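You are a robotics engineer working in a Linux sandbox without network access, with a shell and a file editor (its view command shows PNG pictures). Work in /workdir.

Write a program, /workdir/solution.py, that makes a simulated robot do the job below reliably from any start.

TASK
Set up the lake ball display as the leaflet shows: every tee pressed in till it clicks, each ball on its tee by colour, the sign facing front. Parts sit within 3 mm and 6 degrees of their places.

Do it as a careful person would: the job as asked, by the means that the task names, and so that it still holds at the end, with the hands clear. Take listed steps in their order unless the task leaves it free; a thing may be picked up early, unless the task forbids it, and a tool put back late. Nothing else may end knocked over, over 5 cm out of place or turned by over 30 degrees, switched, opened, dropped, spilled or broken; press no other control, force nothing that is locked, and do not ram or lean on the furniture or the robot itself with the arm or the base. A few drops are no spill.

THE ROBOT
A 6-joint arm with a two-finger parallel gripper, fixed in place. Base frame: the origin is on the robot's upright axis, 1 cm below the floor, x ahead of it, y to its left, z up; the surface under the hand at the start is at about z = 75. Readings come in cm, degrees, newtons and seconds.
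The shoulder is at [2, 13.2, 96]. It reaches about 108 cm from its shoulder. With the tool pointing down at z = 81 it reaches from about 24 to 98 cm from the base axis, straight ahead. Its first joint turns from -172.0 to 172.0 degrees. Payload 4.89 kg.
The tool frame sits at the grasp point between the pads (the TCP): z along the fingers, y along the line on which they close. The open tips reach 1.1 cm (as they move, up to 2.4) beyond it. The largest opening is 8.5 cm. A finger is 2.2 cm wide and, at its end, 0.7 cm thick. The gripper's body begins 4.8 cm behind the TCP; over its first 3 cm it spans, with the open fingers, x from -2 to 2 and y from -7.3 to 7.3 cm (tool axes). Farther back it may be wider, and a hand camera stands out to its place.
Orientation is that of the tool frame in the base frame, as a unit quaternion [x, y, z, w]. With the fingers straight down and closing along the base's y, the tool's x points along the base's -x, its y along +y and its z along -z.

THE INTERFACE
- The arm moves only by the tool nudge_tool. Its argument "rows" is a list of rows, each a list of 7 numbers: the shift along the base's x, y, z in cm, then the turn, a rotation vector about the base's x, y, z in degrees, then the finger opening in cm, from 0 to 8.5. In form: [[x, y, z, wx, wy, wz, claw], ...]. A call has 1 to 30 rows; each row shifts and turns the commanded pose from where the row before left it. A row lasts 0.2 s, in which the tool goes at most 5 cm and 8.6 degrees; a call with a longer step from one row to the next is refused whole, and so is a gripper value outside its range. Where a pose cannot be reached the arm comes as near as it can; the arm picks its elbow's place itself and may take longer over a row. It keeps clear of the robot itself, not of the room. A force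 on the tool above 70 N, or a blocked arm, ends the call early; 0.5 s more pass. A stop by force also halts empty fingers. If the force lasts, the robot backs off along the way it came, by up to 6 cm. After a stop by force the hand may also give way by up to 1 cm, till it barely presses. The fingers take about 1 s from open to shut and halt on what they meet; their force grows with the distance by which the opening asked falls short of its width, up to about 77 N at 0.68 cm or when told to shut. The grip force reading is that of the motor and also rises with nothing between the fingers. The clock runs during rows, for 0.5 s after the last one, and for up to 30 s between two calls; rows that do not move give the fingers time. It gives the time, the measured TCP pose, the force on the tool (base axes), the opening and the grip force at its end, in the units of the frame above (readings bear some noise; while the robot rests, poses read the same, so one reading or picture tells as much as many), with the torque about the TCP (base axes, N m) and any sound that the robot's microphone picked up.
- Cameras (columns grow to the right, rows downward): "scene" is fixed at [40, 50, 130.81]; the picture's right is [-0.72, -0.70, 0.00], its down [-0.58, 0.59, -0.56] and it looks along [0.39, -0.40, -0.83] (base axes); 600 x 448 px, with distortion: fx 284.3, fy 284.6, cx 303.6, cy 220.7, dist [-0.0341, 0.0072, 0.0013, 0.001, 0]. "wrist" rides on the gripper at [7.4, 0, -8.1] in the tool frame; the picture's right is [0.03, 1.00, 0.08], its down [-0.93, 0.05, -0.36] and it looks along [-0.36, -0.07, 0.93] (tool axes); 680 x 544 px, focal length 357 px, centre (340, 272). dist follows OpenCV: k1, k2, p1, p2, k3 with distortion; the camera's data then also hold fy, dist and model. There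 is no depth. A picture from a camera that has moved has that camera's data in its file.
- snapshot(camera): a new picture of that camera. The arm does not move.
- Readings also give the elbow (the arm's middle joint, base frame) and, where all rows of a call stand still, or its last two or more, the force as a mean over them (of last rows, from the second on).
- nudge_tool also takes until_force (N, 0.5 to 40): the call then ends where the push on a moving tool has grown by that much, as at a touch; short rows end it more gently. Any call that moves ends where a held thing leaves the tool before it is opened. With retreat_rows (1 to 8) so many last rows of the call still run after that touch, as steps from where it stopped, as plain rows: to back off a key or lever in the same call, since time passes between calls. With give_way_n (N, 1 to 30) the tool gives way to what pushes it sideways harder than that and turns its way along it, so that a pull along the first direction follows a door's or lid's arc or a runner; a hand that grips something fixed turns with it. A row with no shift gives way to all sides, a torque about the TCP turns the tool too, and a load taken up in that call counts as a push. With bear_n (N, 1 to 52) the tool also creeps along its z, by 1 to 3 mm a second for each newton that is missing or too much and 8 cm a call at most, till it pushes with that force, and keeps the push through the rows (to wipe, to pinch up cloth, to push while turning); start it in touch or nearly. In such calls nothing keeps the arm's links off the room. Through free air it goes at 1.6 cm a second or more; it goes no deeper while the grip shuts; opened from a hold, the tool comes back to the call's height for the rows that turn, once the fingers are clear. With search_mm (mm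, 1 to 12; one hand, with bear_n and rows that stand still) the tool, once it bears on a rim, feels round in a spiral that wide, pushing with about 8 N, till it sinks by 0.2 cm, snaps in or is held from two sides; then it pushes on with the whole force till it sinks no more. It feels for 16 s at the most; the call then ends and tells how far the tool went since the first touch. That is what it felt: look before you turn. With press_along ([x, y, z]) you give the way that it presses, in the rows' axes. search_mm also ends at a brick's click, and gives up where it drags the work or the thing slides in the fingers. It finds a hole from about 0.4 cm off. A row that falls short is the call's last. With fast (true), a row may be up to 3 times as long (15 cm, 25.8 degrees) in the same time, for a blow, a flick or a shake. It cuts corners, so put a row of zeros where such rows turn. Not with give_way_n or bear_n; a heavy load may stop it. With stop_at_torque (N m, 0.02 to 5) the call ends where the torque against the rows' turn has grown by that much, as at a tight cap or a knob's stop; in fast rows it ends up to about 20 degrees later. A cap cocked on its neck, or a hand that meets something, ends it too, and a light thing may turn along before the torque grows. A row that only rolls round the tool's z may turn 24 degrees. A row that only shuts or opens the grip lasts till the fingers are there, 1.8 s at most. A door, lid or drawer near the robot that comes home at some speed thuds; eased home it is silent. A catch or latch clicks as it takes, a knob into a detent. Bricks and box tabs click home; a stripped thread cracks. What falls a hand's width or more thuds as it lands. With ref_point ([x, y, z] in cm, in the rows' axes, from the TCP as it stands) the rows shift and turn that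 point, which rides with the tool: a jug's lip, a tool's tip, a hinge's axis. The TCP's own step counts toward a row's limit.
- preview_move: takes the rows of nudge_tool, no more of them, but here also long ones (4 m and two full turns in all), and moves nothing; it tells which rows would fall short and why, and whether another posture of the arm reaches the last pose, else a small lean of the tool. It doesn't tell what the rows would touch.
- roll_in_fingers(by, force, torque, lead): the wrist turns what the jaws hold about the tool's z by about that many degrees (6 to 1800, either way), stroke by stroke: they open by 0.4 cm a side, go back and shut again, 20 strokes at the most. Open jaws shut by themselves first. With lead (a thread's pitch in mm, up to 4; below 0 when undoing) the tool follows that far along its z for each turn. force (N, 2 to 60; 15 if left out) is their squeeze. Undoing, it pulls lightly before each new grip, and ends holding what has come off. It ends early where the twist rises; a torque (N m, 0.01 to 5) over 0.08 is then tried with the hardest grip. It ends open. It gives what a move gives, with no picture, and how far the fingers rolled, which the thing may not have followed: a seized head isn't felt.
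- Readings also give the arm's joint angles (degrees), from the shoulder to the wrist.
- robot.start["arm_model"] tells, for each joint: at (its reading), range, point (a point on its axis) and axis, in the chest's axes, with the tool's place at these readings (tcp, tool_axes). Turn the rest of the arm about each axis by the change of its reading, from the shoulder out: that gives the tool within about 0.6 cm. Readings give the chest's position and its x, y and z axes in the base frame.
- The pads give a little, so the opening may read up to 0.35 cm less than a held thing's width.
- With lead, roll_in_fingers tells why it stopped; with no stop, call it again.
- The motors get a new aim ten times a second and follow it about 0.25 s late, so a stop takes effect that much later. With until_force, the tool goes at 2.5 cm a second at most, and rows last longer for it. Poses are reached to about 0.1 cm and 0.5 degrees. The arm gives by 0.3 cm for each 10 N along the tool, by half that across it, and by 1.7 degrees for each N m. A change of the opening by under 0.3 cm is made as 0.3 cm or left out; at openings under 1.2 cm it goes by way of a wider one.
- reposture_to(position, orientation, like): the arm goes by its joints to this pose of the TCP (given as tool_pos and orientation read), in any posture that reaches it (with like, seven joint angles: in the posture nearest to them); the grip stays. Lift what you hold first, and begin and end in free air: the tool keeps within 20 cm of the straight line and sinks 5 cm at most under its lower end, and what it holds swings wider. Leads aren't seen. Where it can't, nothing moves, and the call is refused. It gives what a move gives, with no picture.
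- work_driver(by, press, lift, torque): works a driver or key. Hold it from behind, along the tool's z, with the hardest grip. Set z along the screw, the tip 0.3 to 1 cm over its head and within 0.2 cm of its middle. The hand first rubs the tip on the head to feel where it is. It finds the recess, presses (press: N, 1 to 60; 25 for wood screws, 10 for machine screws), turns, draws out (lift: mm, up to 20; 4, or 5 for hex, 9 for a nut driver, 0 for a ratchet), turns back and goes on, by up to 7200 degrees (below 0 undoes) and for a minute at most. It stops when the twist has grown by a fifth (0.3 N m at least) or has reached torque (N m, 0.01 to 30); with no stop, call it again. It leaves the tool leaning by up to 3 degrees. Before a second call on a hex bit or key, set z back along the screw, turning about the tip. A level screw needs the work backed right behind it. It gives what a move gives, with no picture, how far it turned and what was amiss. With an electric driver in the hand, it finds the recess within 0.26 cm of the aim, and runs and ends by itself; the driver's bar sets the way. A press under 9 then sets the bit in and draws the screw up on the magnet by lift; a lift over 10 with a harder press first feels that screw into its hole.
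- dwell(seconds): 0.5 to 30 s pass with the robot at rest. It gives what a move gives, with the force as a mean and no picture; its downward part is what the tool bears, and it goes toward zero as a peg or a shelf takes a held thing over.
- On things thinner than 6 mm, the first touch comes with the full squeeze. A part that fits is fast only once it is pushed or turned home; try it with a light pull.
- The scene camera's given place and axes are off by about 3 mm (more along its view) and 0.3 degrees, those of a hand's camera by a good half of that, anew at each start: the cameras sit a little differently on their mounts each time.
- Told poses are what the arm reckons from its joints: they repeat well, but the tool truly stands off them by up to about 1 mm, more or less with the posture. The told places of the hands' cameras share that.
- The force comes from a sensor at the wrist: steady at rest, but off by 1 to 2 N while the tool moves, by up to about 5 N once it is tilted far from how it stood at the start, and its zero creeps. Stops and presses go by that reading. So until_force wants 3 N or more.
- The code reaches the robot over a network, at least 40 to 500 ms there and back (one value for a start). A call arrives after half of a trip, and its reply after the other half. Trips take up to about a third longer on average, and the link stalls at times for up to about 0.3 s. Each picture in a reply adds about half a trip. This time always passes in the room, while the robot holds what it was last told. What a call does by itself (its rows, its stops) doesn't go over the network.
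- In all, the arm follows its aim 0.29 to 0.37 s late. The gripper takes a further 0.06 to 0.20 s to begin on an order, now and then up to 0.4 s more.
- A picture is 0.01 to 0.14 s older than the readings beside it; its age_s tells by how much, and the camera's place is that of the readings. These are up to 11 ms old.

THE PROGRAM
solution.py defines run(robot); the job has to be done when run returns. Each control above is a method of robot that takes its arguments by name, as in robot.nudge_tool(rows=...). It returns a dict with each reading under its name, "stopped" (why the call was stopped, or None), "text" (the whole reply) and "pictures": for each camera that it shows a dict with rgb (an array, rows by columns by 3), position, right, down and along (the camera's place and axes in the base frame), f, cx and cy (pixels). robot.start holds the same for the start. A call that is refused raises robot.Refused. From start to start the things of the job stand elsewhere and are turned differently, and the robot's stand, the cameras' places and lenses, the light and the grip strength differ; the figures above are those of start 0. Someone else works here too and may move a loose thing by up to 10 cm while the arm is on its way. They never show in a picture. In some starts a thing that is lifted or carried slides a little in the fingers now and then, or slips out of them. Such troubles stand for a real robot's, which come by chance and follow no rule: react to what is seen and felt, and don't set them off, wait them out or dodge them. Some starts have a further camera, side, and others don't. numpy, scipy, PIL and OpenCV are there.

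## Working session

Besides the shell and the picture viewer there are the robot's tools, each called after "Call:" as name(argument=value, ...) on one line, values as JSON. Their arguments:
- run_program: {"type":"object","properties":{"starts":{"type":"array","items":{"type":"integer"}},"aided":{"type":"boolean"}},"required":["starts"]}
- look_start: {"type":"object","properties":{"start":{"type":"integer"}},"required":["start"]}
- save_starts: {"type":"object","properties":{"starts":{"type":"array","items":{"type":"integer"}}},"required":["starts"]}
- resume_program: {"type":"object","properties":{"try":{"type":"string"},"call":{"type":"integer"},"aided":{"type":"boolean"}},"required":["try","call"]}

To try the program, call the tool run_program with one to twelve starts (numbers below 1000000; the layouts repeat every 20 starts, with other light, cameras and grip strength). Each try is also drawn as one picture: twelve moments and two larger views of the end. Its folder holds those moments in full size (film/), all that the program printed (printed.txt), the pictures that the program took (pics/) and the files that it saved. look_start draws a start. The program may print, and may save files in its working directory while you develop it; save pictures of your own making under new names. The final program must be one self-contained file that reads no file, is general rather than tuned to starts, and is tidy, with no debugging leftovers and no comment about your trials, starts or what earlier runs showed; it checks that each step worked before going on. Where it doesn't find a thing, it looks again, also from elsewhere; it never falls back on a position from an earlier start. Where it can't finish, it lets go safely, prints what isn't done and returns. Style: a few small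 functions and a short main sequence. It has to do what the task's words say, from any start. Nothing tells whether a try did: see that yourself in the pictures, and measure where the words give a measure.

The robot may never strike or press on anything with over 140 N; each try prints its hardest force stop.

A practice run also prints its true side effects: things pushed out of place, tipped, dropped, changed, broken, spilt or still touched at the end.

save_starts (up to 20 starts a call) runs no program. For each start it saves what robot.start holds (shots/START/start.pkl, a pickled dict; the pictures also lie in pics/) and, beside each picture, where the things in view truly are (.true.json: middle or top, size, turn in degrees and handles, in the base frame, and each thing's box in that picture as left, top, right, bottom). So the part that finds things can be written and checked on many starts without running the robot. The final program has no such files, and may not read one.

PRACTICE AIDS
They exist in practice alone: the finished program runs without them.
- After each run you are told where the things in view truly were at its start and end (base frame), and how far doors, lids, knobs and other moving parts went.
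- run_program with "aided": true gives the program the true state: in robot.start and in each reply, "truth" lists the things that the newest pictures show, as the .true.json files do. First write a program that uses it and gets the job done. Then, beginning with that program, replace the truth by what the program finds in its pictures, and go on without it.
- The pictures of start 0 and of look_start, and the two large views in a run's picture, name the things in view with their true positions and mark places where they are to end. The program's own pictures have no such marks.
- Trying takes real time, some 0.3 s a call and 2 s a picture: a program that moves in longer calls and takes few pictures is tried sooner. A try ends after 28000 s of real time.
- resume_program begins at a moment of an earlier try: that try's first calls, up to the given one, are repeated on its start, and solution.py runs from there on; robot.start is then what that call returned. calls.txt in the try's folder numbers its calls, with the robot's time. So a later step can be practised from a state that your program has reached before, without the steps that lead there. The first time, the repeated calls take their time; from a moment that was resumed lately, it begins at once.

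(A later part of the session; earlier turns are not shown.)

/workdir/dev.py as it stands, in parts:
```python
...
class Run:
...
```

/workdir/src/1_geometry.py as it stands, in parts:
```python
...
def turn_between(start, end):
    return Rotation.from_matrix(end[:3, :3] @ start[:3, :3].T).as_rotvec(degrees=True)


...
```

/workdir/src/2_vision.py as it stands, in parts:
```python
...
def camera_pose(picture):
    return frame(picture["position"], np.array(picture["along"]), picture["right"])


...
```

```bash
cd /workdir && cat src/4_job.py src/9_dev.py build.py ed.py dev.py
```

```text
# ---------------------------------------------------------------- looking over the table

# Reach, bearing and tilt of the tool for the pictures that cover the work area.
SURVEY = [(45, 58, 10), (45, 15, 10), (45, -30, 10), (68, -22, 0), (68, 10, 0), (68, 40, 0)]


class Bench:
    """What is known about the table and the things on it."""

    def __init__(self):
        self.table = 75.0
        self.base = self.leaflet = None
        self.fixtures, self.loose, self.holders, self.fitted = [], [], [], []

    def seated(self, kind, index):
        return Thing(kind, self.base.pose @ shift(*seats(kind)[index] * self.base.scale), self.base.scale)

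    def display(self):
        return [self.seated(*place) for place in self.fitted]

    def obstacles(self, but=None):
        things = [Thing("table", shift(60, 0, self.table - 20), size=(200, 300, 40)),
                  Thing("stand", shift(2, 0, 70), size=(38, 34, 26)), self.base]
        things += self.fixtures + self.display() + self.loose + self.holders
        return [thing for thing in things if thing and thing is not but]

    def unhidden(self, view, but=None):
        """The view without the pixels that the fitted parts take up."""
        for place in self.fitted:
            if place != but:
                view.cover(self.seated(*place).corners())
        return view


def overview(arm, bench, swerve=0):
    if not arm.held:
        arm.claw = WIDE_OPEN
    views = []
    for reach, angle, tilt in SURVEY:
        tool = shift(*SHOULDER) @ turn(Z * (angle + swerve)) @ shift(reach, 0, 24) @ turn(Y * tilt) @ FINGERS_DOWN
        arm.travel(postures_for(tool[None])[0], bench.obstacles())
        views.append(arm.view())
    return views


def look_around(arm, bench, point, distance, count, lean=38):
    """Views of a point from different sides."""
    sides, views = np.arange(0, 360, 15), []
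    for _ in range(count):
        cameras = shift(*point) @ turn(np.outer(sides, Z)) @ turn(Y * (180 + lean)) @ turn(Z * -90) @ shift(0, 0, -distance)
        side = sides[arm.reach_any(cameras @ inv(arm.mount), bench.obstacles())]
        sides = sides[abs(wrap(sides - side)) >= 90]
        views.append(arm.view())
    return views


def keep_out(leaflet):
    """The leaflet, and the room's sides behind it and beyond the table's end."""
    level = shift(*leaflet.middle) @ turn(Z * bearing(leaflet.pose[:3, 0]))
    return [leaflet, Thing("prop", leaflet.pose @ shift(0, 0, -4), size=(44, 32, 10)),
            Thing("wall", level @ shift(0, 40, 0), size=(300, 40, 200)),
            Thing("wall", level @ shift(92, 0, 0), size=(40, 300, 200))]


def take_stock(bench, views):
    """Lists the loose parts that the views show."""
    for view in views:
        view.cover(bench.leaflet.corners())
    bench.loose, bench.holders = [], []
    known = views, bench.table, bench.base.scale
    flat = [part for kind in ("sign", "long step", "tall step", "post") for part in find_parts(kind, *known)]
    for part in flat + find_balls(*known) + spot_tees(*known):
        if norm((part.middle - SHOULDER)[:2]) < 100 and all(thing.distance(part.middle) > 0.45 for thing in bench.obstacles()):
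            bench.loose.append(part)
    note("stock", "".join(p.colour[0].upper() if p.colour else p.kind[:2] + " " for p in bench.loose))  #dev


def get_bearings(arm, bench):
    """Finds the base, the leaflet and the parts. Gives the balls' colours, tee by tee."""
    views = overview(arm, bench)
    bench.base = find_base(views, bench.table)
    bench.table = bench.base.middle[2] - bench.base.half[2]
    bench.leaflet = find_leaflet(views, bench.table)
    bench.fixtures = keep_out(bench.leaflet)
    colours = read_colours(bench.leaflet, views)
    close = look_around(arm, bench, bench.base.middle, 29, 3, 45) + look_around(arm, bench, bench.base.middle, 25, 1, 5)
    error = calibrate(bench.base, close + clearest(views, bench.base.middle, 2))
    bench.table = bench.base.middle[2] - bench.base.half[2]
    arm.mount_error = arm.mount_error @ error
    for view in views:
        view.pose = view.pose @ error
    note("base", bench.base.middle, bearing(bench.base.pose[:3, 0]), "size", bench.base.scale * 26, "table", bench.table, "".join(c[0] for c in colours))  #dev
    take_stock(bench, views)
    return colours


def examine(arm, bench, part):
    """Measures a loose part from close by, or strikes it off the list if it is not there."""
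    views = look_around(arm, bench, part.middle, 22, 2)
    bench.loose.remove(part)
    if part.kind == "tee":
        found = [tee for tee in find_tees(views, bench.table, part.scale)
                 if all(thing.distance(tee.middle) > 0 for thing in bench.display())]
        bench.loose = [other for other in bench.loose if all(norm(other.middle - tee.middle) > 2.5 for tee in found)]
    else:
        part.pose, quality = measure(part, views, (1, 1, 0.3, 0, 0, 0 if part.kind == "ball" else 8), 1)
        found = [part] if quality > 0.6 and (part.kind not in ("post", "sign") or orient(part, views)) else []
    for thing in found:
        thing.examined = True
    note("examined", part.kind, len(found), found[0].middle if found else "", [round(float(t.pose[2, 2]), 3) for t in found])  #dev
    bench.loose += found


def locate(arm, bench, kind, colour):
    for swerve in (5, None):
        while parts := [part for part in bench.loose if (part.kind, part.colour) == (kind, colour)]:
            part = max(parts, key=lambda part: part.examined)
            if part.examined or kind in ("ball", *STEP_ROWS):
                return part
            examine(arm, bench, part)
        if swerve is not None:
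            take_stock(bench, overview(arm, bench, swerve))
    raise Setback("it is not to be seen")


# ---------------------------------------------------------------- picking up

# For each kind: the turns about its upright that leave it as it was, and how hard it is pressed home.
SYMMETRY = {"long step": 180, "tall step": 180, "tee": 15, "post": 180, "sign": 360, "ball": 15}
PRESS = {"long step": 35, "tall step": 35, "tee": 52, "post": 25, "sign": 12, "ball": 0}
SPARE_OPENING = 1.5


def grips(part):
    """Tool poses in the part's frame that grip it, each with a cost for being less sure."""
    top, sides = part.half[2], turn(np.outer(np.arange(0, 360, 90 if part.kind == "post" else SYMMETRY[part.kind]), Z))
    # A hold is the place (x, z) of the middle of the pads' ends, the tool's tilt and a cost.
    if part.kind == "tee":
        holds = [(0, top - 1.1, 0, 0), (0, top - 0.3, 0, 3), (0, top - 0.4, 20, 4)]
        holds += [(1.1, top - 0.3, tilt, 8) for tilt in (35, 45, 55)]
    elif part.kind == "post":
        holds = [(1.0, z, tilt, 0.2 * abs(z) + 0.03 * abs(tilt - 45)) for z in (-1.5, 0, 1.5, 3) for tilt in (30, 45, 60)]
    elif part.kind == "sign":
        sides = turn(np.outer((90, -90), X))
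        holds = [(x, 0.1 + 0.5 * abs(np.sin(np.radians(2 * tilt))), tilt, 0.2 * abs(x) + 0.02 * abs(tilt))
                 for x in (-3, -2, -1, 0, 1, 2, 3) for tilt in range(-60, 61, 15)]
    elif part.kind == "ball":
        holds = [(0, 0, tilt, 0.05 * tilt) for tilt in (0, 15, 30)]
    else:
        holds = [(0, top - depth, tilt, 0.05 * tilt + 4 * (0.5 - depth)) for depth in (0.5, 0.1) for tilt in (0, 15, 30)]
    ends = [FINGERS_DOWN @ turn(Z * roll) @ shift(0, 0, 1.1 - finger_tip(part.grip_width)) for roll in (0, 180)]
    poses, costs = zip(*[(side @ shift(x, 0, z) @ turn(Y * tilt) @ end, cost)
                         for side, (x, z, tilt, cost), end in product(sides, holds, ends)])
    return np.array(poses), np.array(costs)


def alike_poses(thing):
    return thing.pose @ turn(np.outer(np.arange(0, 360, SYMMETRY[thing.kind]), Z))


def jaw_sweep(arm, part):
    """The hand's spheres, both shut on a part and opened around it."""
    return np.vstack([hand_spheres(part.grip_width + spare, arm.mount) for spare in (0, SPARE_OPENING)])


def best_placing(arm, bench, target, grip, start):
    """The cost of the handiest way to put a gripped part in its place, and the posture for it."""
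    postures = postures_for(alike_poses(target) @ grip)
    costs = awkwardness(postures, jaw_sweep(arm, target), bench.obstacles()) + wrist_work(start, postures)
    return costs.min(), postures[costs.argmin()]


def choose_grip(arm, bench, part, target):
    """The grip and posture that suit both the part as it lies and its place."""
    poses, costs = grips(part)
    postures = postures_for(part.pose @ poses)
    costs = (np.tile(costs, 2) + awkwardness(postures, jaw_sweep(arm, part), bench.obstacles(but=part))
             + wrist_work(arm.posture, postures))
    best, best_cost = None, np.inf
    for tried, index in enumerate(np.argsort(costs)):
        if costs[index] + 0.2 * tried >= best_cost:
            break
        grip = poses[index % len(poses)]
        cost = costs[index] + best_placing(arm, bench, target, grip, postures[index])[0]
        if cost < best_cost:
            best, best_cost = (grip, postures[index]), cost
    if best is None:
        raise Setback("there is no room to grip it")
    note("grip", part.kind, best_cost, best[0][:3, 3], best[0][:3, 2], best[1])  #dev
    return best


def let_go(arm, part):
    arm.held = None
    arm.set_claw(part.grip_width + SPARE_OPENING)
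    arm.move(arm.tool @ shift(0, 0, -6), step=1.5)


def pick(arm, bench, part, target):
    grip, posture = choose_grip(arm, bench, part, target)
    arm.travel(posture + (0, 0, 5, 0, 0, 0), bench.obstacles())
    arm.set_claw(part.grip_width + SPARE_OPENING)
    pose, quality = measure(part, [arm.view()], (1, 1, 0.02, 0, 0, 8 * (SYMMETRY[part.kind] > 90)), 0.8)
    note("relook", quality, (pose - part.pose)[:3, 3], turn_between(part.pose, pose)[2])  #dev
    if quality < 0.6:
        raise Setback("it is no longer where it was")
    part.pose = pose
    if not arm.move(part.pose @ grip, step=0.4, until_force=6):
        let_go(arm, part)
        raise Setback("the fingers met something")
    arm.set_claw(part.grip_width - 0.8)
    note("gap", arm.gap, part.grip_width, arm.reading["wrist_force"])  #dev
    if abs(arm.gap + 0.1 - part.grip_width) > 0.4:
        let_go(arm, part)
        raise Setback("the grip missed it")
    arm.held = part.moved(inv(arm.tool))
    arm.held.pose[1, 3] = 0
    bench.loose.remove(part)
    arm.move(raised(arm.tool, 5), step=1)


# ---------------------------------------------------------------- fitting

def line_up(arm, bench, place):
    """Brings the held part over its place, and gives the tool pose at which it is home."""
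    hover = ENGAGEMENT[place[0]] + 1.5
    for _ in range(4):
        cost, posture = best_placing(arm, bench, bench.seated(*place), inv(arm.held.pose), arm.posture)
        arm.travel(posture + (0, 0, hover, 0, 0, 0), bench.obstacles())
        view, part = arm.view(), arm.held.moved(arm.tool)
        tilt = {"ball": 0, "tee": 0.1}.get(part.kind, 1)
        pose, quality = measure(part, [view], (0.2, 0.05, 0.1, tilt, 2 * tilt, tilt), 0.6, arm.tool, held=True)
        note("in hand", quality, (inv(arm.tool) @ pose - arm.held.pose)[:3, 3], turn_between(arm.held.pose, inv(arm.tool) @ pose))  #dev
        if quality > 0.5:
            arm.held.pose = inv(arm.tool) @ pose
        pose, quality = measure(bench.base, [bench.unhidden(view)], (0.5, 0.5, 0.03, 0, 0, 2), 0.8)
        note("base", quality, (pose - bench.base.pose)[:3, 3], turn_between(bench.base.pose, pose)[2])  #dev
        if quality > 0.5:
            bench.base.pose = pose
        goals = alike_poses(bench.seated(*place)) @ inv(arm.held.pose)
        goal = min(goals, key=lambda goal: norm(turn_between(arm.tool, goal)))
        if norm((raised(goal, hover) - arm.tool)[:3, 3]) < 0.4:
            return goal
    raise Setback("it could not be lined up")


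def insert(arm, goal):
    part = arm.held
    depth, arm.clicked = ENGAGEMENT[part.kind] * part.scale, False
    arm.move(raised(goal, depth + 0.5), step=0.4, until_force=6)
    arm.move(raised(goal, -0.3), step=0.12, until_force=4)
    note("touch", (arm.tool - goal)[:3, 3], arm.reading["wrist_force"])  #dev
    if (arm.tool - goal)[2, 3] > 0.7 * depth + 0.2:
        arm.press(PRESS[part.kind], search_mm=4)
        note("searched", (arm.tool - goal)[:3, 3], arm.reading["wrist_force"])  #dev
    if PRESS[part.kind] and (part.kind != "tee" or goal[2, 2] < -0.9):
        arm.press(PRESS[part.kind])
        note("pressed", arm.clicked, (arm.tool - goal)[:3, 3], arm.reading["wrist_force"])  #dev
    let_go(arm, part)


def fit(arm, bench, place, colour):
    part = locate(arm, bench, place[0], colour)
    pick(arm, bench, part, bench.seated(*place))
    insert(arm, line_up(arm, bench, place))
    bench.fitted.append(place)
    target = bench.seated(*place)
    pose, quality = measure(target, [arm.view()], (0.3, 0.3, 0.1, 0, 0, 0), 0.5)
    note("check", place, quality, (pose - target.pose)[:3, 3])  #dev


def run(robot):
    arm, bench = Arm(robot), Bench()
    colours = get_bearings(arm, bench)
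    for kind in ("long step", "tall step", "tee", "post", "sign", "ball"):
        for index in range(len(seats(kind))):
            for _ in range(3):
                try:
                    fit(arm, bench, (kind, index), colours[index] if kind == "ball" else None)
                    break
                except Setback as setback:
                    note("SETBACK", kind, index, setback)  #dev
                    if "seen" in str(setback):
                        break
                    try:
                        arm.set_claw(arm.claw)
                    except Setback:
                        pass
                    if arm.held:
                        return
                    bench.loose = []
    look_around(arm, bench, bench.base.middle + 5 * Z, 35, 3)


# ---------------------------------------------------------------- development only
import pickle, time, traceback
np.set_printoptions(suppress=True, precision=2, linewidth=220)
DEV = dict(calls=0, views={}, fits=[], truth=[])


def note(*words):
    print("[%d]" % DEV["calls"], *[round(float(w), 2) if isinstance(w, (float, np.floating)) else w for w in words], file=open("log.txt", "a"))


def keep_view(arm, view, picture):
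    view.number = DEV["calls"]
    DEV["views"][view.number] = dict(picture={k: v for k, v in picture.items() if k != "rgb"}, error=arm.mount_error,
                                     tool=arm.tool, gap=arm.gap, held=arm.held and dict(vars(arm.held)), truth=DEV["truth"])


_measure = measure


def measure(thing, views, spread, reach, axes=None, held=False):
    pose, quality = _measure(thing, views, spread, reach, axes, held)
    DEV["fits"].append(dict(call=DEV["calls"], thing=dict(vars(thing)), views=[getattr(v, "number", -1) for v in views], spread=spread, reach=reach,
                            axes=axes, held=held, pose=pose, quality=quality,
                            free=[cv2.imencode(".png", v.free.astype(np.uint8))[1] for v in views]))
    return pose, quality


class Logged:
    def __init__(self, robot):
        self.robot, self.start, self.Refused = robot, robot.start, robot.Refused
        self.log = open("moves.txt", "w")

    def snapshot(self, **options):
        DEV["calls"] += 1
        reply = self.robot.snapshot(**options)
        DEV["truth"] = reply.get("truth", [])
        return reply

    def nudge_tool(self, rows, **options):
        DEV["calls"] += 1
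        r = self.robot.nudge_tool(rows=rows, **options)
        known = ("time", "tool_pos", "orientation", "wrist_force", "moment", "finger_gap", "grasp_force", "joint angles", "elbow", "chest", "mean force", "joints allow")
        extra = [line for line in r["text"].splitlines() if not line.startswith(known)]
        print(DEV["calls"], "t", r["time"], "n", len(rows), np.sum(rows, 0)[:3], "claw", rows[-1][6], options or "", "->", r["tool_pos"], "F", r["wrist_force"],
              "M", r["moment"], "gap", r["finger_gap"], r["grasp_force"], *extra, file=self.log, flush=True)
        if any(w in r["text"].lower() for w in ("thud", "left the", "slip", "crack")) or r["stopped"] and "until_force" not in options:
            note("!!", *extra)
        return r


_run = run


def run(robot):
    began = time.process_time()
    try:
        _run(Logged(robot))
    except Exception:
        note("CRASH", traceback.format_exc())
    note("cpu", time.process_time() - began)
    pickle.dump(DEV, open("dev.pkl", "wb"))
import sys,re
parts=[open('/workdir/src/%s.py'%n).read().rstrip('\n')+'\n' for n in ('1_geometry','2_vision','3_arm','4_job')]
s='\n\n'.join(parts)
if 'final' in sys.argv: s=''.join(l for l in s.splitlines(True) if not l.rstrip().endswith('#dev'))
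else: s+=open('/workdir/src/9_dev.py').read()
for a in sys.argv[1:]:
    if a.endswith('.py'): s+='\n'+open(a).read()
open('/workdir/solution.py','w').write(s); compile(s,'solution.py','exec'); print(len(s.splitlines()),'lines')
def edit(name,*pairs):
    p='/workdir/src/'+name+'.py'; s=open(p).read()
    for a,b in zip(pairs[::2],pairs[1::2]):
        assert s.count(a)==1,(s.count(a),a); s=s.replace(a,b)
    open(p,'w').write(s)
def between(name,a,b,new):
    """replace from the start of a up to (not including) b; b None = end of file"""
    p='/workdir/src/'+name+'.py'; s=open(p).read(); assert s.count(a)==1,(s.count(a),a); i=s.index(a); j=len(s) if b is None else s.index(b,i+1)
    open(p,'w').write(s[:i]+new+s[j:])
import sys,glob,pickle,time,json
exec(''.join(open('/workdir/src/%s.py'%n).read() for n in ('1_geometry','2_vision','3_arm','4_job')))
np.set_printoptions(suppress=True,precision=2,linewidth=200)
def note(*a): print(*a)
class Run:
    def __init__(s,name):
        s.dir=sorted(glob.glob('/workdir/runs/*'+name))[-1]; s.dev=pickle.load(open(s.dir+'/dev.pkl','rb')); s.numbers=list(s.dev['views']); s.fits=s.dev['fits']; s.files=sorted(glob.glob(s.dir+'/pics/*wrist.png'),key=lambda f:int(f.split('/')[-1].split('_')[0]))
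    def picture(s,n): return dict(s.dev['views'][n]['picture'],rgb=cv2.imread(s.files[s.numbers.index(n)+1])[...,::-1])
    def view(s,n,error=None):
        d=s.dev['views'][n]; v=View(s.picture(n),d['error'] if error is None else error,d['tool'],d['gap']); v.number=n; v.truth=d['truth']; v.gap=d['gap']; v.held=d['held'] and thing(d['held']); return v
    def fit_views(s,f):
        vs=[s.view(n) for n in f['views']]
        for v,m in zip(vs,f['free']): v.free=cv2.imdecode(m,0).astype(np.float32)
        return vs
    @property
    def error(s): return s.dev['views'][s.numbers[-1]]['error']
    @property
    def mount(s):
        d=s.dev['views'][s.numbers[0]]; return inv(d['tool'])@camera_pose(d['picture'])
def thing(d): return Thing(d['kind'],d['pose'],d['scale'],d['size'],d['colour'])
def draw(view,things,held=False,k=1,colour=(0,0,255),im=None):
    if im is None:
        im=np.ascontiguousarray((view.rgb*(0.75+0.25*view.free[...,None])).clip(0,255).astype(np.uint8)[...,::-1]); im=cv2.resize(im,None,fx=k,fy=k,interpolation=cv2.INTER_CUBIC)
    for t in things:
        P=t.points(outline(t,apply(inv(t.pose@zoom(t.scale)),[view.eye])[0],held)[:,0])
        if t.kind=='leaflet': P=np.vstack([P,t.points(square_edge(np.zeros(3),X*21,Y*14.85)[:,0]),plan_points(t,seats('ball'))])
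        for u in view.project(P): cv2.circle(im,tuple(int(a) for a in ((u+.5)*k).clip(-9999,9999)),1,(255,0,0) if t.kind=='tee' else colour,-1)
    return im
def label(im,text): cv2.putText(im,text,(5,18),0,0.6,(0,0,255),2); return im
def sheet(ims,cols=3,out='v/a.png',k=1):
    ims=list(ims)
    while len(ims)%cols: ims.append(ims[0]*0)
    im=np.vstack([np.hstack(ims[i:i+cols]) for i in range(0,len(ims),cols)]); cv2.imwrite('/workdir/'+out,cv2.resize(im,None,fx=k,fy=k,interpolation=cv2.INTER_AREA))
if __name__=='__main__':
    r=Run(sys.argv[1]); ims=[]
    for n in map(int,sys.argv[2:]):
        n=r.numbers[n] if n<0 else max(m for m in r.numbers if m<=n)
        v=r.view(n,r.error); im=draw(v,[])
        for f in r.fits:
            if n in f['views']: im=draw(v,[thing(f['thing']).posed(f['pose'])],f['held'],im=im)
        ims.append(label(im,str(n)))
    sheet(ims,min(3,len(ims)) if len(ims)!=4 else 2,k=1 if len(ims)<3 or len(ims)==4 else 0.75)
```

```bash
cd /workdir && cat x1.py; ls runs; ls runs/011_start2; cat runs/011_start2/printed.txt | cut -c1-170 | head -120
```

```text
def run(robot):
    arm = Arm(Logged(robot)); sign = arm.gap > 5; arm.claw = arm.gap - .8
    top = arm.tool; bx, by = heading(-89), heading(1)
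    for name, d in ((("y", by),) if sign else (("x", bx), ("y", by))):
        out = []
        for o in (0, .07, -.07, .14, -.14, .21, -.21, .28, -.28, .36, -.36)[:11 if sign else 9]:
            p = shift(*d * o) @ top
            arm.move(raised(p, -1.1), step=.5); at = arm.tool
            arm.move(raised(p, -2.4), step=.08, until_force=4)
            e = (arm.tool - top)[:3, 3]
            out.append((o, (at - top)[:3, 3] @ d, e @ bx, e @ by, e[2] + 1.5, *arm.reading["wrist_force"]))
            arm.move(raised(arm.tool, -1.1 - e[2]), step=.5)
        note(name, "\n", np.array(sorted(out)))
002_start1
003_start0
004_start0
006_start0
007_start0
008_start103
008_start104
008_start109
008_start111
008_start112
008_start113
009_start0
010_start0
011_start1
011_start10
011_start111
011_start13
011_start2
011_start3
011_start4
011_start5
011_start6
011_start7
011_start8
011_start9
012_start2
calls.txt
dev.pkl
film
film.png
moves.txt
pics
printed.txt
solution.py
[20] base [51.94 20.39 76.17] -88.79 size 25.94 table 75.03 oyywww
[20] stock si si lo ta po po WYYWWOte te te te te te 
[20] grip long step 3.69 [0.25 0.   1.55] [-0.26  0.   -0.97] [ 32.29  13.88  77.5    2.07 104.86  98.01]
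[23] relook 0.85 [-0.06 -0.    0.03] 0.1
[25] gap 5.2 5.19 [0.7, -0.2, 0.3]
[28] in hand 0.72 [-0.08 -0.03 -0.08] [-0.26 -0.53 -0.06]
[28] base 0.91 [-0.03  0.03  0.04] 0.1
[30] touch [ 0.03 -0.07  0.08] [0.8, -0.4, -0.2]
[32] pressed False [ 0.04 -0.02 -0.04] [-0.2, 0.6, 3.2]
[35] check ('long step', 0) 0.6 [-0.03  0.05 -0.04]
[35] grip tall step 1.49 [ 0.   -0.    2.68] [-0.  0. -1.] [ 52.9    0.19  79.67   0.    90.   -13.38]
[38] relook 0.96 [ 0.11 -0.02  0.02] 0.04
[40] gap 5.2 5.19 [-0.4, -0.2, 1.0]
[43] in hand 0.74 [ 0.07 -0.06 -0.07] [-0.05 -0.19 -0.08]
[43] base 0.99 [ 0.08  0.04 -0.02] -0.15
[45] touch [ 0.   -0.   -0.08] [-1.3, -0.5, 4.2]
[47] pressed False [ 0.06 -0.   -0.12] [0.5, -0.6, 4.2]
[50] check ('tall step', 0) 0.81 [ 0.02 -0.02 -0.04]
[54] examined tee 4 [35.69 47.43 77.51] [1.0, 1.0, 1.0, 1.0]
[54] grip tee 1.74 [0.   0.   2.29] [-0. -0. -1.] [ 35.67  47.38  79.8   -1.12  89.4  -16.19]
[57] relook 0.97 [-0.    0.03 -0.  ] 0.0
[59] gap 1.27 1.3 [0.0, -0.3, 0.1]
[62] in hand 0.71 [0.06 0.01 0.06] [-0.    0.03 -0.  ]
[62] base 0.98 [-0.02 -0.05 -0.01] -0.03
[64] touch [-0.04  0.02  0.11] [-0.1, -0.6, 1.2]
[66] pressed True [-0.02  0.04 -0.01] [0.9, 0.2, 3.7]
[69] check ('tee', 0) 1.0 [ 0.01 -0.03  0.01]
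[69] grip tee 1.61 [0.   0.   2.29] [-0. -0. -1.] [ 31.22  43.28  79.79  -0.75  89.5  -15.99]
[72] relook 0.97 [ 0.02 -0.01 -0.  ] 0.0
[74] gap 1.27 1.3 [-0.2, -1.0, 0.9]
[77] in hand 0.76 [ 0.08 -0.12  0.02] [ 0.03 -0.02  0.  ]
[77] base 1.0 [-0.01 -0.02  0.01] 0.03
[79] touch [ 0.01 -0.    0.1 ] [0.2, -0.5, 0.3]
[81] pressed True [0.02 0.01 0.01] [-0.4, -0.7, 2.2]
[84] check ('tee', 1) 0.96 [0.01 0.03 0.02]
[84] grip tee 1.4 [0.   0.   2.29] [-0. -0. -1.] [31.29 47.46 79.78 -1.07 89.16  2.15]
[87] relook 0.97 [-0.02 -0.02 -0.  ] 0.0
[89] gap 1.27 1.3 [-0.4, -0.8, 0.7]
[92] in hand 0.64 [-0.01 -0.08  0.04] [ 0.04 -0.04 -0.  ]
[92] base 1.0 [-0.    0.01  0.01] -0.01
[94] touch [-0.02  0.03  0.07] [-0.1, -0.5, 1.1]
[96] pressed True [ 0.04  0.04 -0.02] [0.3, -0.7, -0.4]
[99] check ('tee', 2) 0.89 [-0.05  0.01  0.02]
[99] grip tee 1.24 [0.   0.   2.29] [-0. -0. -1.] [35.61 43.19 79.83 -0.6  89.42 10.47]
[102] relook 0.93 [-0.04 -0.04 -0.  ] 0.0
[104] gap 1.27 1.3 [0.0, -0.6, 1.0]
[107] in hand 0.76 [-0.02 -0.1   0.08] [ 0.05 -0.07 -0.  ]
[107] base 1.0 [-0.   -0.01 -0.02] 0.05
[109] touch [-0.01  0.04  0.11] [-0.2, -0.5, 1.3]
[111] pressed True [ 0.05  0.03 -0.03] [2.2, -0.9, -1.1]
[114] check ('tee', 3) 0.94 [-0.01  0.02  0.01]
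[118] examined tee 2 [35.72 51.58 77.59] [1.0, 1.0]
[118] grip tee 1.65 [ 0.   -0.    2.29] [-0.  0. -1.] [35.7  51.57 79.88 -0.68 90.21 47.14]
[121] relook 0.86 [-0.07  0.01 -0.  ] 0.0
[123] gap 1.27 1.3 [-0.2, -0.8, 1.0]
[126] in hand 0.75 [-0.03 -0.08  0.08] [ 0.04 -0.07  0.  ]
[126] base 0.96 [-0.01  0.   -0.  ] -0.0
[128] touch [0.02 0.   0.16] [-0.6, -1.4, 1.0]
[130] pressed True [0.05 0.   0.03] [-0.1, -0.9, -4.3]
[133] check ('tee', 4) 0.96 [0.03 0.01 0.01]
[133] grip tee 1.23 [0.   0.   2.29] [-0. -0. -1.] [31.3  51.65 79.79 -0.25 90.51  5.65]
[136] relook 0.97 [ 0.05  0.02 -0.  ] 0.0
[138] gap 1.27 1.3 [-0.2, -0.9, 1.3]
[141] in hand 0.76 [ 0.03 -0.06  0.06] [-0.   -0.02  0.  ]
[141] base 0.99 [ 0.01  0.01 -0.02] -0.06
[143] touch [ 0.01 -0.03  0.08] [0.2, -0.7, 0.8]
[145] pressed True [ 0.03 -0.02  0.06] [0.1, -0.4, -4.8]
[148] check ('tee', 5) 0.96 [ 0.06 -0.04  0.01]
[152] examined post 1 [56.68 -6.88 75.78] [0.0]
[152] grip post 3.42 [0.   1.95 0.95] [-0.   -0.71 -0.71] [ 55.84  -7.32  77.73 -17.63  47.9  115.36]
[156] relook 1.0 [-0.2   0.02  0.  ] -0.1
[158] gap 1.6 1.6 [-1.7, -0.6, 0.9]
[162] in hand 0.83 [ 0.17 -0.11  0.07] [0.31 1.06 0.69]
[162] base 1.0 [0.13 0.03 0.  ] 0.02
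[164] touch [ 0.01 -0.02  1.71] [-1.4, -0.7, 0.1]
[165] !! the tool went since the first touch: [-0.49, -0.07, -1.71] stopped in row 8: it sank and bears again, or is held from two sides; the commanded pose is now the me
[166] searched [-0.51 -0.06 -0.03] [-1.0, -0.8, 0.0]
[168] pressed False [-0.49 -0.03 -0.04] [-1.6, -0.9, 5.0]
[171] check ('post', 0) 0.84 [-0.06 -0.    0.01]
[175] examined post 1 [ 62.69 -12.09  75.77] [0.0]
[175] grip post 3.24 [0.   1.95 0.95] [-0.   -0.71 -0.71] [ 61.79 -12.39  77.72 -26.24  52.03 128.71]
[179] relook 1.0 [-0.18  0.03  0.  ] -0.13
[181] gap 1.6 1.6 [-1.4, -0.4, 0.4]
[184] in hand 0.8 [ 0.   -0.07 -0.  ] [ 0.18 -0.15  0.5 ]
[184] base 1.0 [-0.05 -0.07 -0.01] 0.2
[186] touch [-0.06  0.01  0.2 ] [-0.7, -0.2, 0.5]
[188] pressed False [-0.05  0.03  0.19] [-2.0, -0.7, 3.8]
[191] check ('post', 1) 0.7 [-0.04 -0.01  0.01]
[195] examined sign 1 [39.83 -9.72 76.47] [0.0]
[195] grip sign 3.74 [-3. -1.  0.] [ 0.  1. -0.] [  38.62  -12.47   77.48    0.     90.   -109.7 ]
[198] relook 1.0 [ 0.02  0.02 -0.02] -0.03
[200] gap 5.6 5.59 [-0.6, -0.6, 0.8]
[204] in hand 0.71 [-0.12 -0.04  0.14] [ 0.49 -0.05 -0.21]
[204] base 0.0 [0. 0. 0.] 0.0
[206] touch [ 0.01  0.02 -0.04] [-1.8, 0.5, 0.5]
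[208] pressed False [-0.05  0.01 -0.06] [-1.4, 0.4, 2.9]
[211] check ('sign', 0) 0.94 [ 0.06  0.06 -0.03]
[211] grip ball 2.46 [-0.15 -0.25  1.1 ] [ 0.13  0.22 -0.97] [ 49.96  57.12  79.05 165.87 -84.91 -19.41]
[214] relook 1.0 [-0.07  0.17 -0.  ] 0.0
[216] gap 4.24 4.26 [-0.5, -0.4, 0.7]
[218] travel missed [ -5.89  36.79  -0.94   0.39   3.07 -10.1 ]
[220] in hand 0.62 [-0.03 -0.05  0.09] [-0.  0.  0.]
[220] base 0.97 [-0.1   0.17 -0.02] -0.12
[222] touch [-0.03  0.02 -0.  ] [-0.2, -0.7, 0.8]
[225] check ('ball', 0) 1.0 [0.04 0.03 0.07]
[225] grip ball 1.85 [-0.21 -0.21  1.1 ] [ 0.18  0.18 -0.97] [ 52.25  44.19  78.99 165.48 -86.19 -14.39]
[228] relook 1.0 [-0.08  0.15 -0.  ] 0.0
[230] gap 4.24 4.26 [-0.3, -0.7, 0.4]
[233] in hand 0.73 [-0.02 -0.1   0.06] [ 0.  0. -0.]
[233] base 1.0 [-0.01  0.01 -0.01] -0.01
[235] touch [ 0.    0.02 -0.02] [-0.1, -0.3, 0.7]
[238] check ('ball', 1) 1.0 [-0.    0.07  0.04]
[238] grip ball 1.95 [-0.15 -0.25  1.1 ] [ 0.13  0.22 -0.97] [ 44.62  49.47  79.05 166.1  -84.3  -21.87]
[241] relook 1.0 [-0.05  0.18 -0.  ] 0.0
[243] gap 4.24 4.26 [-0.4, -0.1, 1.1]
[246] in hand 0.75 [-0.06 -0.05  0.06] [-0. -0.  0.]
[246] base 1.0 [ 0.02 -0.    0.01] -0.03
[248] touch [0.05 0.01 0.04] [0.1, -0.3, 1.0]
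[251] check ('ball', 2) 1.0 [-0.04  0.02  0.03]
[251] grip ball 1.3 [-0.15 -0.25  1.1 ] [ 0.13  0.22 -0.97] [ 45.8   42.97  79.05 166.83 -82.76 -28.28]
```

View /workdir/start0/pics/000_scene.png

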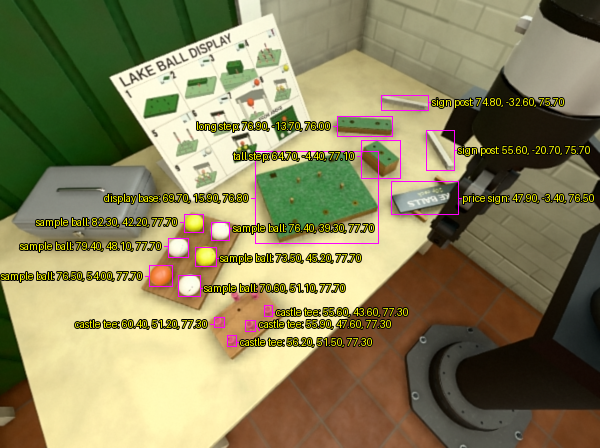

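```bash
cd /workdir && cat > t.py <<'E'
from dev import *
for name in ['011_start2','011_start4','011_start6','011_start7','011_start8','011_start9']:
    r=Run(name); M=[inv(d['tool'])@camera_pose(d['picture']) for d in r.dev['views'].values()]
    P=np.array([m[:3,3] for m in M]); R=np.array([turn_between(M[0],m) for m in M]); A=[d['picture'].get('age_s') for d in r.dev['views'].values()]
    print(name,P.std(0).round(3)*10,np.abs(P-np.median(P,0)).max(0),R.std(0),np.abs(R-np.median(R,0)).max(0),min(A),max(A))
print(r.dev['views'][r.numbers[5]]['picture'])
E
python t.py; sed -n '118,135p' runs/011_start2/moves.txt | cut -c1-260; grep -h -A3 "in hand" runs/011_start{1,4,6,7,8,9,10,13}/printed.txt | head -0
```

```text
011_start2 [0.22 0.23 0.21] [0.08 0.06 0.08] [0.06 0.07 0.06] [0.18 0.19 0.15] 0.015 0.048
011_start4 [0.15 0.18 0.17] [0.05 0.06 0.05] [0.07 0.07 0.06] [0.18 0.17 0.21] 0.017 0.05
011_start6 [0.22 0.21 0.22] [0.08 0.06 0.05] [0.06 0.05 0.05] [0.15 0.11 0.14] 0.016 0.048
011_start7 [0.24 0.22 0.19] [0.11 0.06 0.06] [0.07 0.1  0.05] [0.23 0.25 0.15] 0.078 0.111
011_start8 [0.18 0.23 0.22] [0.05 0.06 0.06] [0.08 0.07 0.05] [0.19 0.17 0.18] 0.013 0.046
011_start9 [0.2  0.25 0.21] [0.05 0.08 0.06] [0.08 0.06 0.06] [0.33 0.15 0.16] 0.013 0.046
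{'position': array([ 52.01,  38.45, 128.15]), 'right': array([-0.65,  0.76,  0.04]), 'down': array([0.67, 0.56, 0.49]), 'along': array([ 0.35,  0.35, -0.87]), 'f': 342.4, 'cx': 340.0, 'cy': 272.0, 'age_s': 0.028}
159 t 339.9 n 6 [0. 0. 5.] claw 0.8  -> [55.62, -7.3, 82.74] F [-2.0, -0.5, -0.2] M [0.06, -0.16, 0.02] gap 1.6 29.4
160 t 347.0 n 30 [ 2.46 36.16  7.79] claw 0.8  -> [58.09, 28.85, 90.54] F [-1.2, 0.0, -0.3] M [0.06, -0.1, 0.09] gap 1.6 29.7
161 t 348.1 n 1 [ 0.27  0.15 -3.  ] claw 0.8  -> [58.39, 29.04, 87.54] F [-0.6, -0.3, -0.6] M [0.07, -0.07, 0.13] gap 1.6 29.1
163 t 350.2 n 3 [ 0.14  0.1  -0.88] claw 0.8 {'until_force': 6} -> [58.55, 29.13, 86.63] F [-1.3, -0.4, -0.5] M [0.09, -0.13, 0.14] gap 1.6 29.5
164 t 352.3 n 20 [-0.02  0.01 -2.36] claw 0.8 {'until_force': 4} -> [58.54, 29.12, 86.28] F [-1.4, -0.7, 0.1] M [0.12, -0.13, 0.17] gap 1.6 29.2 stopped in row 7: the force on the tool changed by as much as was asked; the commanded pose now lies on the row's l
165 t 361.0 n 8 [0. 0. 0.] claw 0.8 {'bear_n': 25, 'press_along': [0, 0, -1], 'search_mm': 4} -> [58.02, 29.07, 84.54] F [-1.4, -0.8, 1.3] M [0.07, -0.07, 0.13] gap 1.6 29.2 the tool went since the first touch: [-0.49, -0.07, -1.71] stopped in row 8: it sank a
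166 t 362.1 n 1 [0. 0. 0.] claw 0.8  -> [58.02, 29.08, 84.54] F [-1.0, -0.8, 0.0] M [0.1, -0.08, 0.15] gap 1.6 29.0
167 t 364.6 n 8 [0. 0. 0.] claw 0.8 {'bear_n': 25, 'press_along': [0, 0, -1]} -> [57.95, 29.08, 84.5] F [-4.5, -2.4, 23.4] M [-0.01, -0.24, 0.08] gap 1.6 29.3
168 t 365.8 n 1 [0.   0.   0.89] claw 0.8  -> [58.04, 29.11, 84.53] F [-1.6, -0.9, 5.0] M [0.12, -0.19, 0.13] gap 1.6 29.2
169 t 367.9 n 2 [0. 0. 0.] claw 3.1  -> [58.04, 29.11, 84.52] F [-1.1, -0.3, -0.2] M [0.09, -0.1, 0.12] gap 3.08 0.1
170 t 369.6 n 4 [-4.44 -0.1   4.03] claw 3.1  -> [53.57, 29.02, 88.32] F [-0.7, -0.3, -0.4] M [0.09, -0.08, 0.11] gap 3.08 0.0
172 t 373.8 n 13 [  6.26 -38.89  -2.11] claw 3.1  -> [59.89, -9.87, 86.19] F [-0.2, -0.8, 0.3] M [0.16, -0.02, 0.08] gap 3.08 0.1
174 t 378.2 n 15 [ 0.56 -5.07  0.02] claw 3.1  -> [60.48, -14.96, 86.24] F [-0.6, -0.6, 0.9] M [0.1, -0.05, 0.05] gap 3.08 0.1
176 t 385.9 n 30 [1.27 2.49 0.  ] claw 3.1  -> [61.72, -12.44, 86.21] F [-0.9, -0.6, 0.2] M [0.09, -0.05, 0.11] gap 3.08 0.0
177 t 387.3 n 2 [ 0.04  0.08 -3.52] claw 3.1  -> [61.76, -12.37, 82.7] F [-1.4, -0.6, -0.1] M [0.11, -0.12, 0.1] gap 3.08 0.0
178 t 388.7 n 2 [0. 0. 0.] claw 3.1  -> [61.81, -12.4, 82.7] F [-1.6, -0.6, -0.2] M [0.1, -0.15, 0.09] gap 3.08 0.1
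180 t 392.7 n 13 [-0.2   0.05 -4.98] claw 3.1 {'until_force': 6} -> [61.56, -12.33, 77.7] F [-1.5, -0.9, 0.3] M [0.13, -0.11, 0.14] gap 3.08 0.1
181 t 394.6 n 2 [0. 0. 0.] claw 0.8  -> [61.56, -12.33, 77.7] F [-1.4, -0.4, 0.4] M [0.07, -0.09, 0.09] gap 1.6 36.2
```

```bash
cd /workdir && python dev.py 011_start2 162 184 204 28 && for s in 4 6 7 8 9; do grep -A9 "grip post" runs/011_start$s/printed.txt | grep -E "grip post|relook|in hand|base|touch|searched" | cut -c1-120; echo; done
```

```text
[154] grip post 2.74 [0.   1.95 0.95] [-0.   -0.71 -0.71] [ 74.39 -19.56  77.   -39.07  65.61 -26.96]
[157] relook 1.0 [0.04 0.01 0.  ] 0.03
[162] in hand 0.72 [-0.02  0.02 -0.02] [-0.15  0.06 -0.05]
[162] base 1.0 [ 0.08  0.03 -0.  ] 0.29
[164] touch [-0.02  0.01 -0.14] [0.0, -1.2, 0.1]
[173] grip post 2.92 [0.   1.95 0.95] [-0.   -0.71 -0.71] [ 70.38 -13.75  77.04 -35.66  60.5  145.54]
[176] relook 0.92 [0.02 0.   0.  ] -0.04
[181] in hand 0.76 [-0.2  -0.01 -0.02] [ 0.06  0.2  -0.05]
[181] base 0.93 [-0.01  0.04  0.02] -0.05
[183] touch [0.04 0.01 0.09] [1.2, 1.1, 1.6]

[148] grip post 2.52 [0.   1.95 0.95] [-0.   -0.71 -0.71] [ 74.12 -25.46  77.16 -10.81  46.04 -74.63]
[151] relook 1.0 [-0.   -0.02 -0.  ] -0.05
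[156] in hand 0.81 [-0.04 -0.02  0.03] [0.08 0.04 0.12]
[156] base 1.0 [-0.06  0.02 -0.02] -0.01
[158] touch [ 0.07 -0.06 -0.01] [-0.5, -2.0, -0.5]
[167] grip post 2.77 [0.   1.95 0.95] [-0.   -0.71 -0.71] [ 62.46 -16.94  77.13 -37.24  62.65 -31.15]
[170] relook 1.0 [ 0.02 -0.   -0.  ] -0.06
[175] in hand 0.81 [ 0.03 -0.02  0.02] [-0.01 -0.08 -0.11]
[175] base 1.0 [ 0.01 -0.03  0.02] 0.0
[177] touch [-0.01  0.   -0.03] [1.1, -1.7, -0.9]

[152] grip post 3.6 [0.   1.95 0.95] [-0.   -0.71 -0.71] [  47.7   -22.29   77.52   24.45   50.97 -125.83]
[156] relook 1.0 [-0.03 -0.05 -0.  ] -0.01
[161] in hand 0.78 [-0.    0.01 -0.02] [-0.01  0.05 -0.29]
[161] base 1.0 [0.01 0.07 0.  ] 0.13
[163] touch [-0.01  0.04 -0.09] [0.7, -1.0, 1.9]
[172] grip post 3.0 [0.   1.95 0.95] [-0.   -0.71 -0.71] [ 63.18 -16.62  77.47  -6.06  45.32  98.59]
[175] relook 1.0 [-0.1  -0.04  0.  ] 0.08
[181] in hand 0.71 [-0.02 -0.   -0.02] [-0.01 -0.01  0.08]
[181] base 0.93 [-0.14 -0.07  0.  ] -0.16
[183] touch [0.11 0.1  1.46] [-1.0, -0.1, -0.8]
[185] searched [-0.01  0.13  0.01] [-0.9, -5.7, 1.8]

[149] grip post 3.04 [0.   2.17 0.67] [-0.   -0.87 -0.5 ] [ 50.51 -15.08  77.34 -11.33  62.04 -66.86]
[152] relook 0.92 [0.01 0.02 0.  ] -0.05
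[157] in hand 0.85 [-0.02  0.06 -0.01] [-0.4   0.17  0.  ]
[157] base 1.0 [ 0.05 -0.04 -0.05] 0.04
[159] touch [ 0.03 -0.03  0.01] [0.8, 0.1, 1.2]
[168] grip post 2.6 [0.   1.95 0.95] [-0.   -0.71 -0.71] [ 52.26 -24.08  77.63 -37.58  63.15 149.59]
[171] relook 1.0 [-0.35 -0.24 -0.  ] 0.08
[176] in hand 0.81 [-0.15  0.01  0.08] [ 0.18  0.38 -0.29]
[176] base 1.0 [-0.06 -0.02  0.  ] -0.01
[178] touch [ 0.09 -0.01  1.95] [0.0, 0.3, 1.1]
[180] searched [0.16 0.03 2.01] [0.4, 0.8, 0.2]

[165] grip post 3.55 [0.   1.95 0.95] [-0.   -0.71 -0.71] [ 57.31 -25.69  76.52 -38.57  64.74 151.85]
[169] relook 0.92 [0.03 0.03 0.  ] 0.02
[174] in hand 0.73 [ 0.12 -0.03  0.03] [0.03 1.38 0.26]
[174] base 0.89 [0.07 0.09 0.04] 0.15
[176] touch [0.03 0.01 1.55] [0.3, 1.8, 0.0]
[177] !! the tool went since the first touch: [0.06, 0.26, -1.65] stopped in row 8: it sank and bears again, or is held 
[178] searched [ 0.08  0.28 -0.14] [-0.3, 2.3, 0.2]
[187] grip post 4.55 [0.   2.17 0.67] [-0.   -0.87 -0.5 ] [ 56.79 -17.73  76.68 -29.13  82.5  -13.18]
[190] relook 1.0 [ 0.09  0.   -0.  ] -0.1
[195] in hand 0.84 [-0.01 -0.05 -0.05] [ 0.19  0.18 -0.43]
[195] base 0.88 [ 0.01 -0.08  0.  ] 0.08
[197] touch [-0.01  0.02 -0.09] [3.4, 0.7, 0.8]
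```

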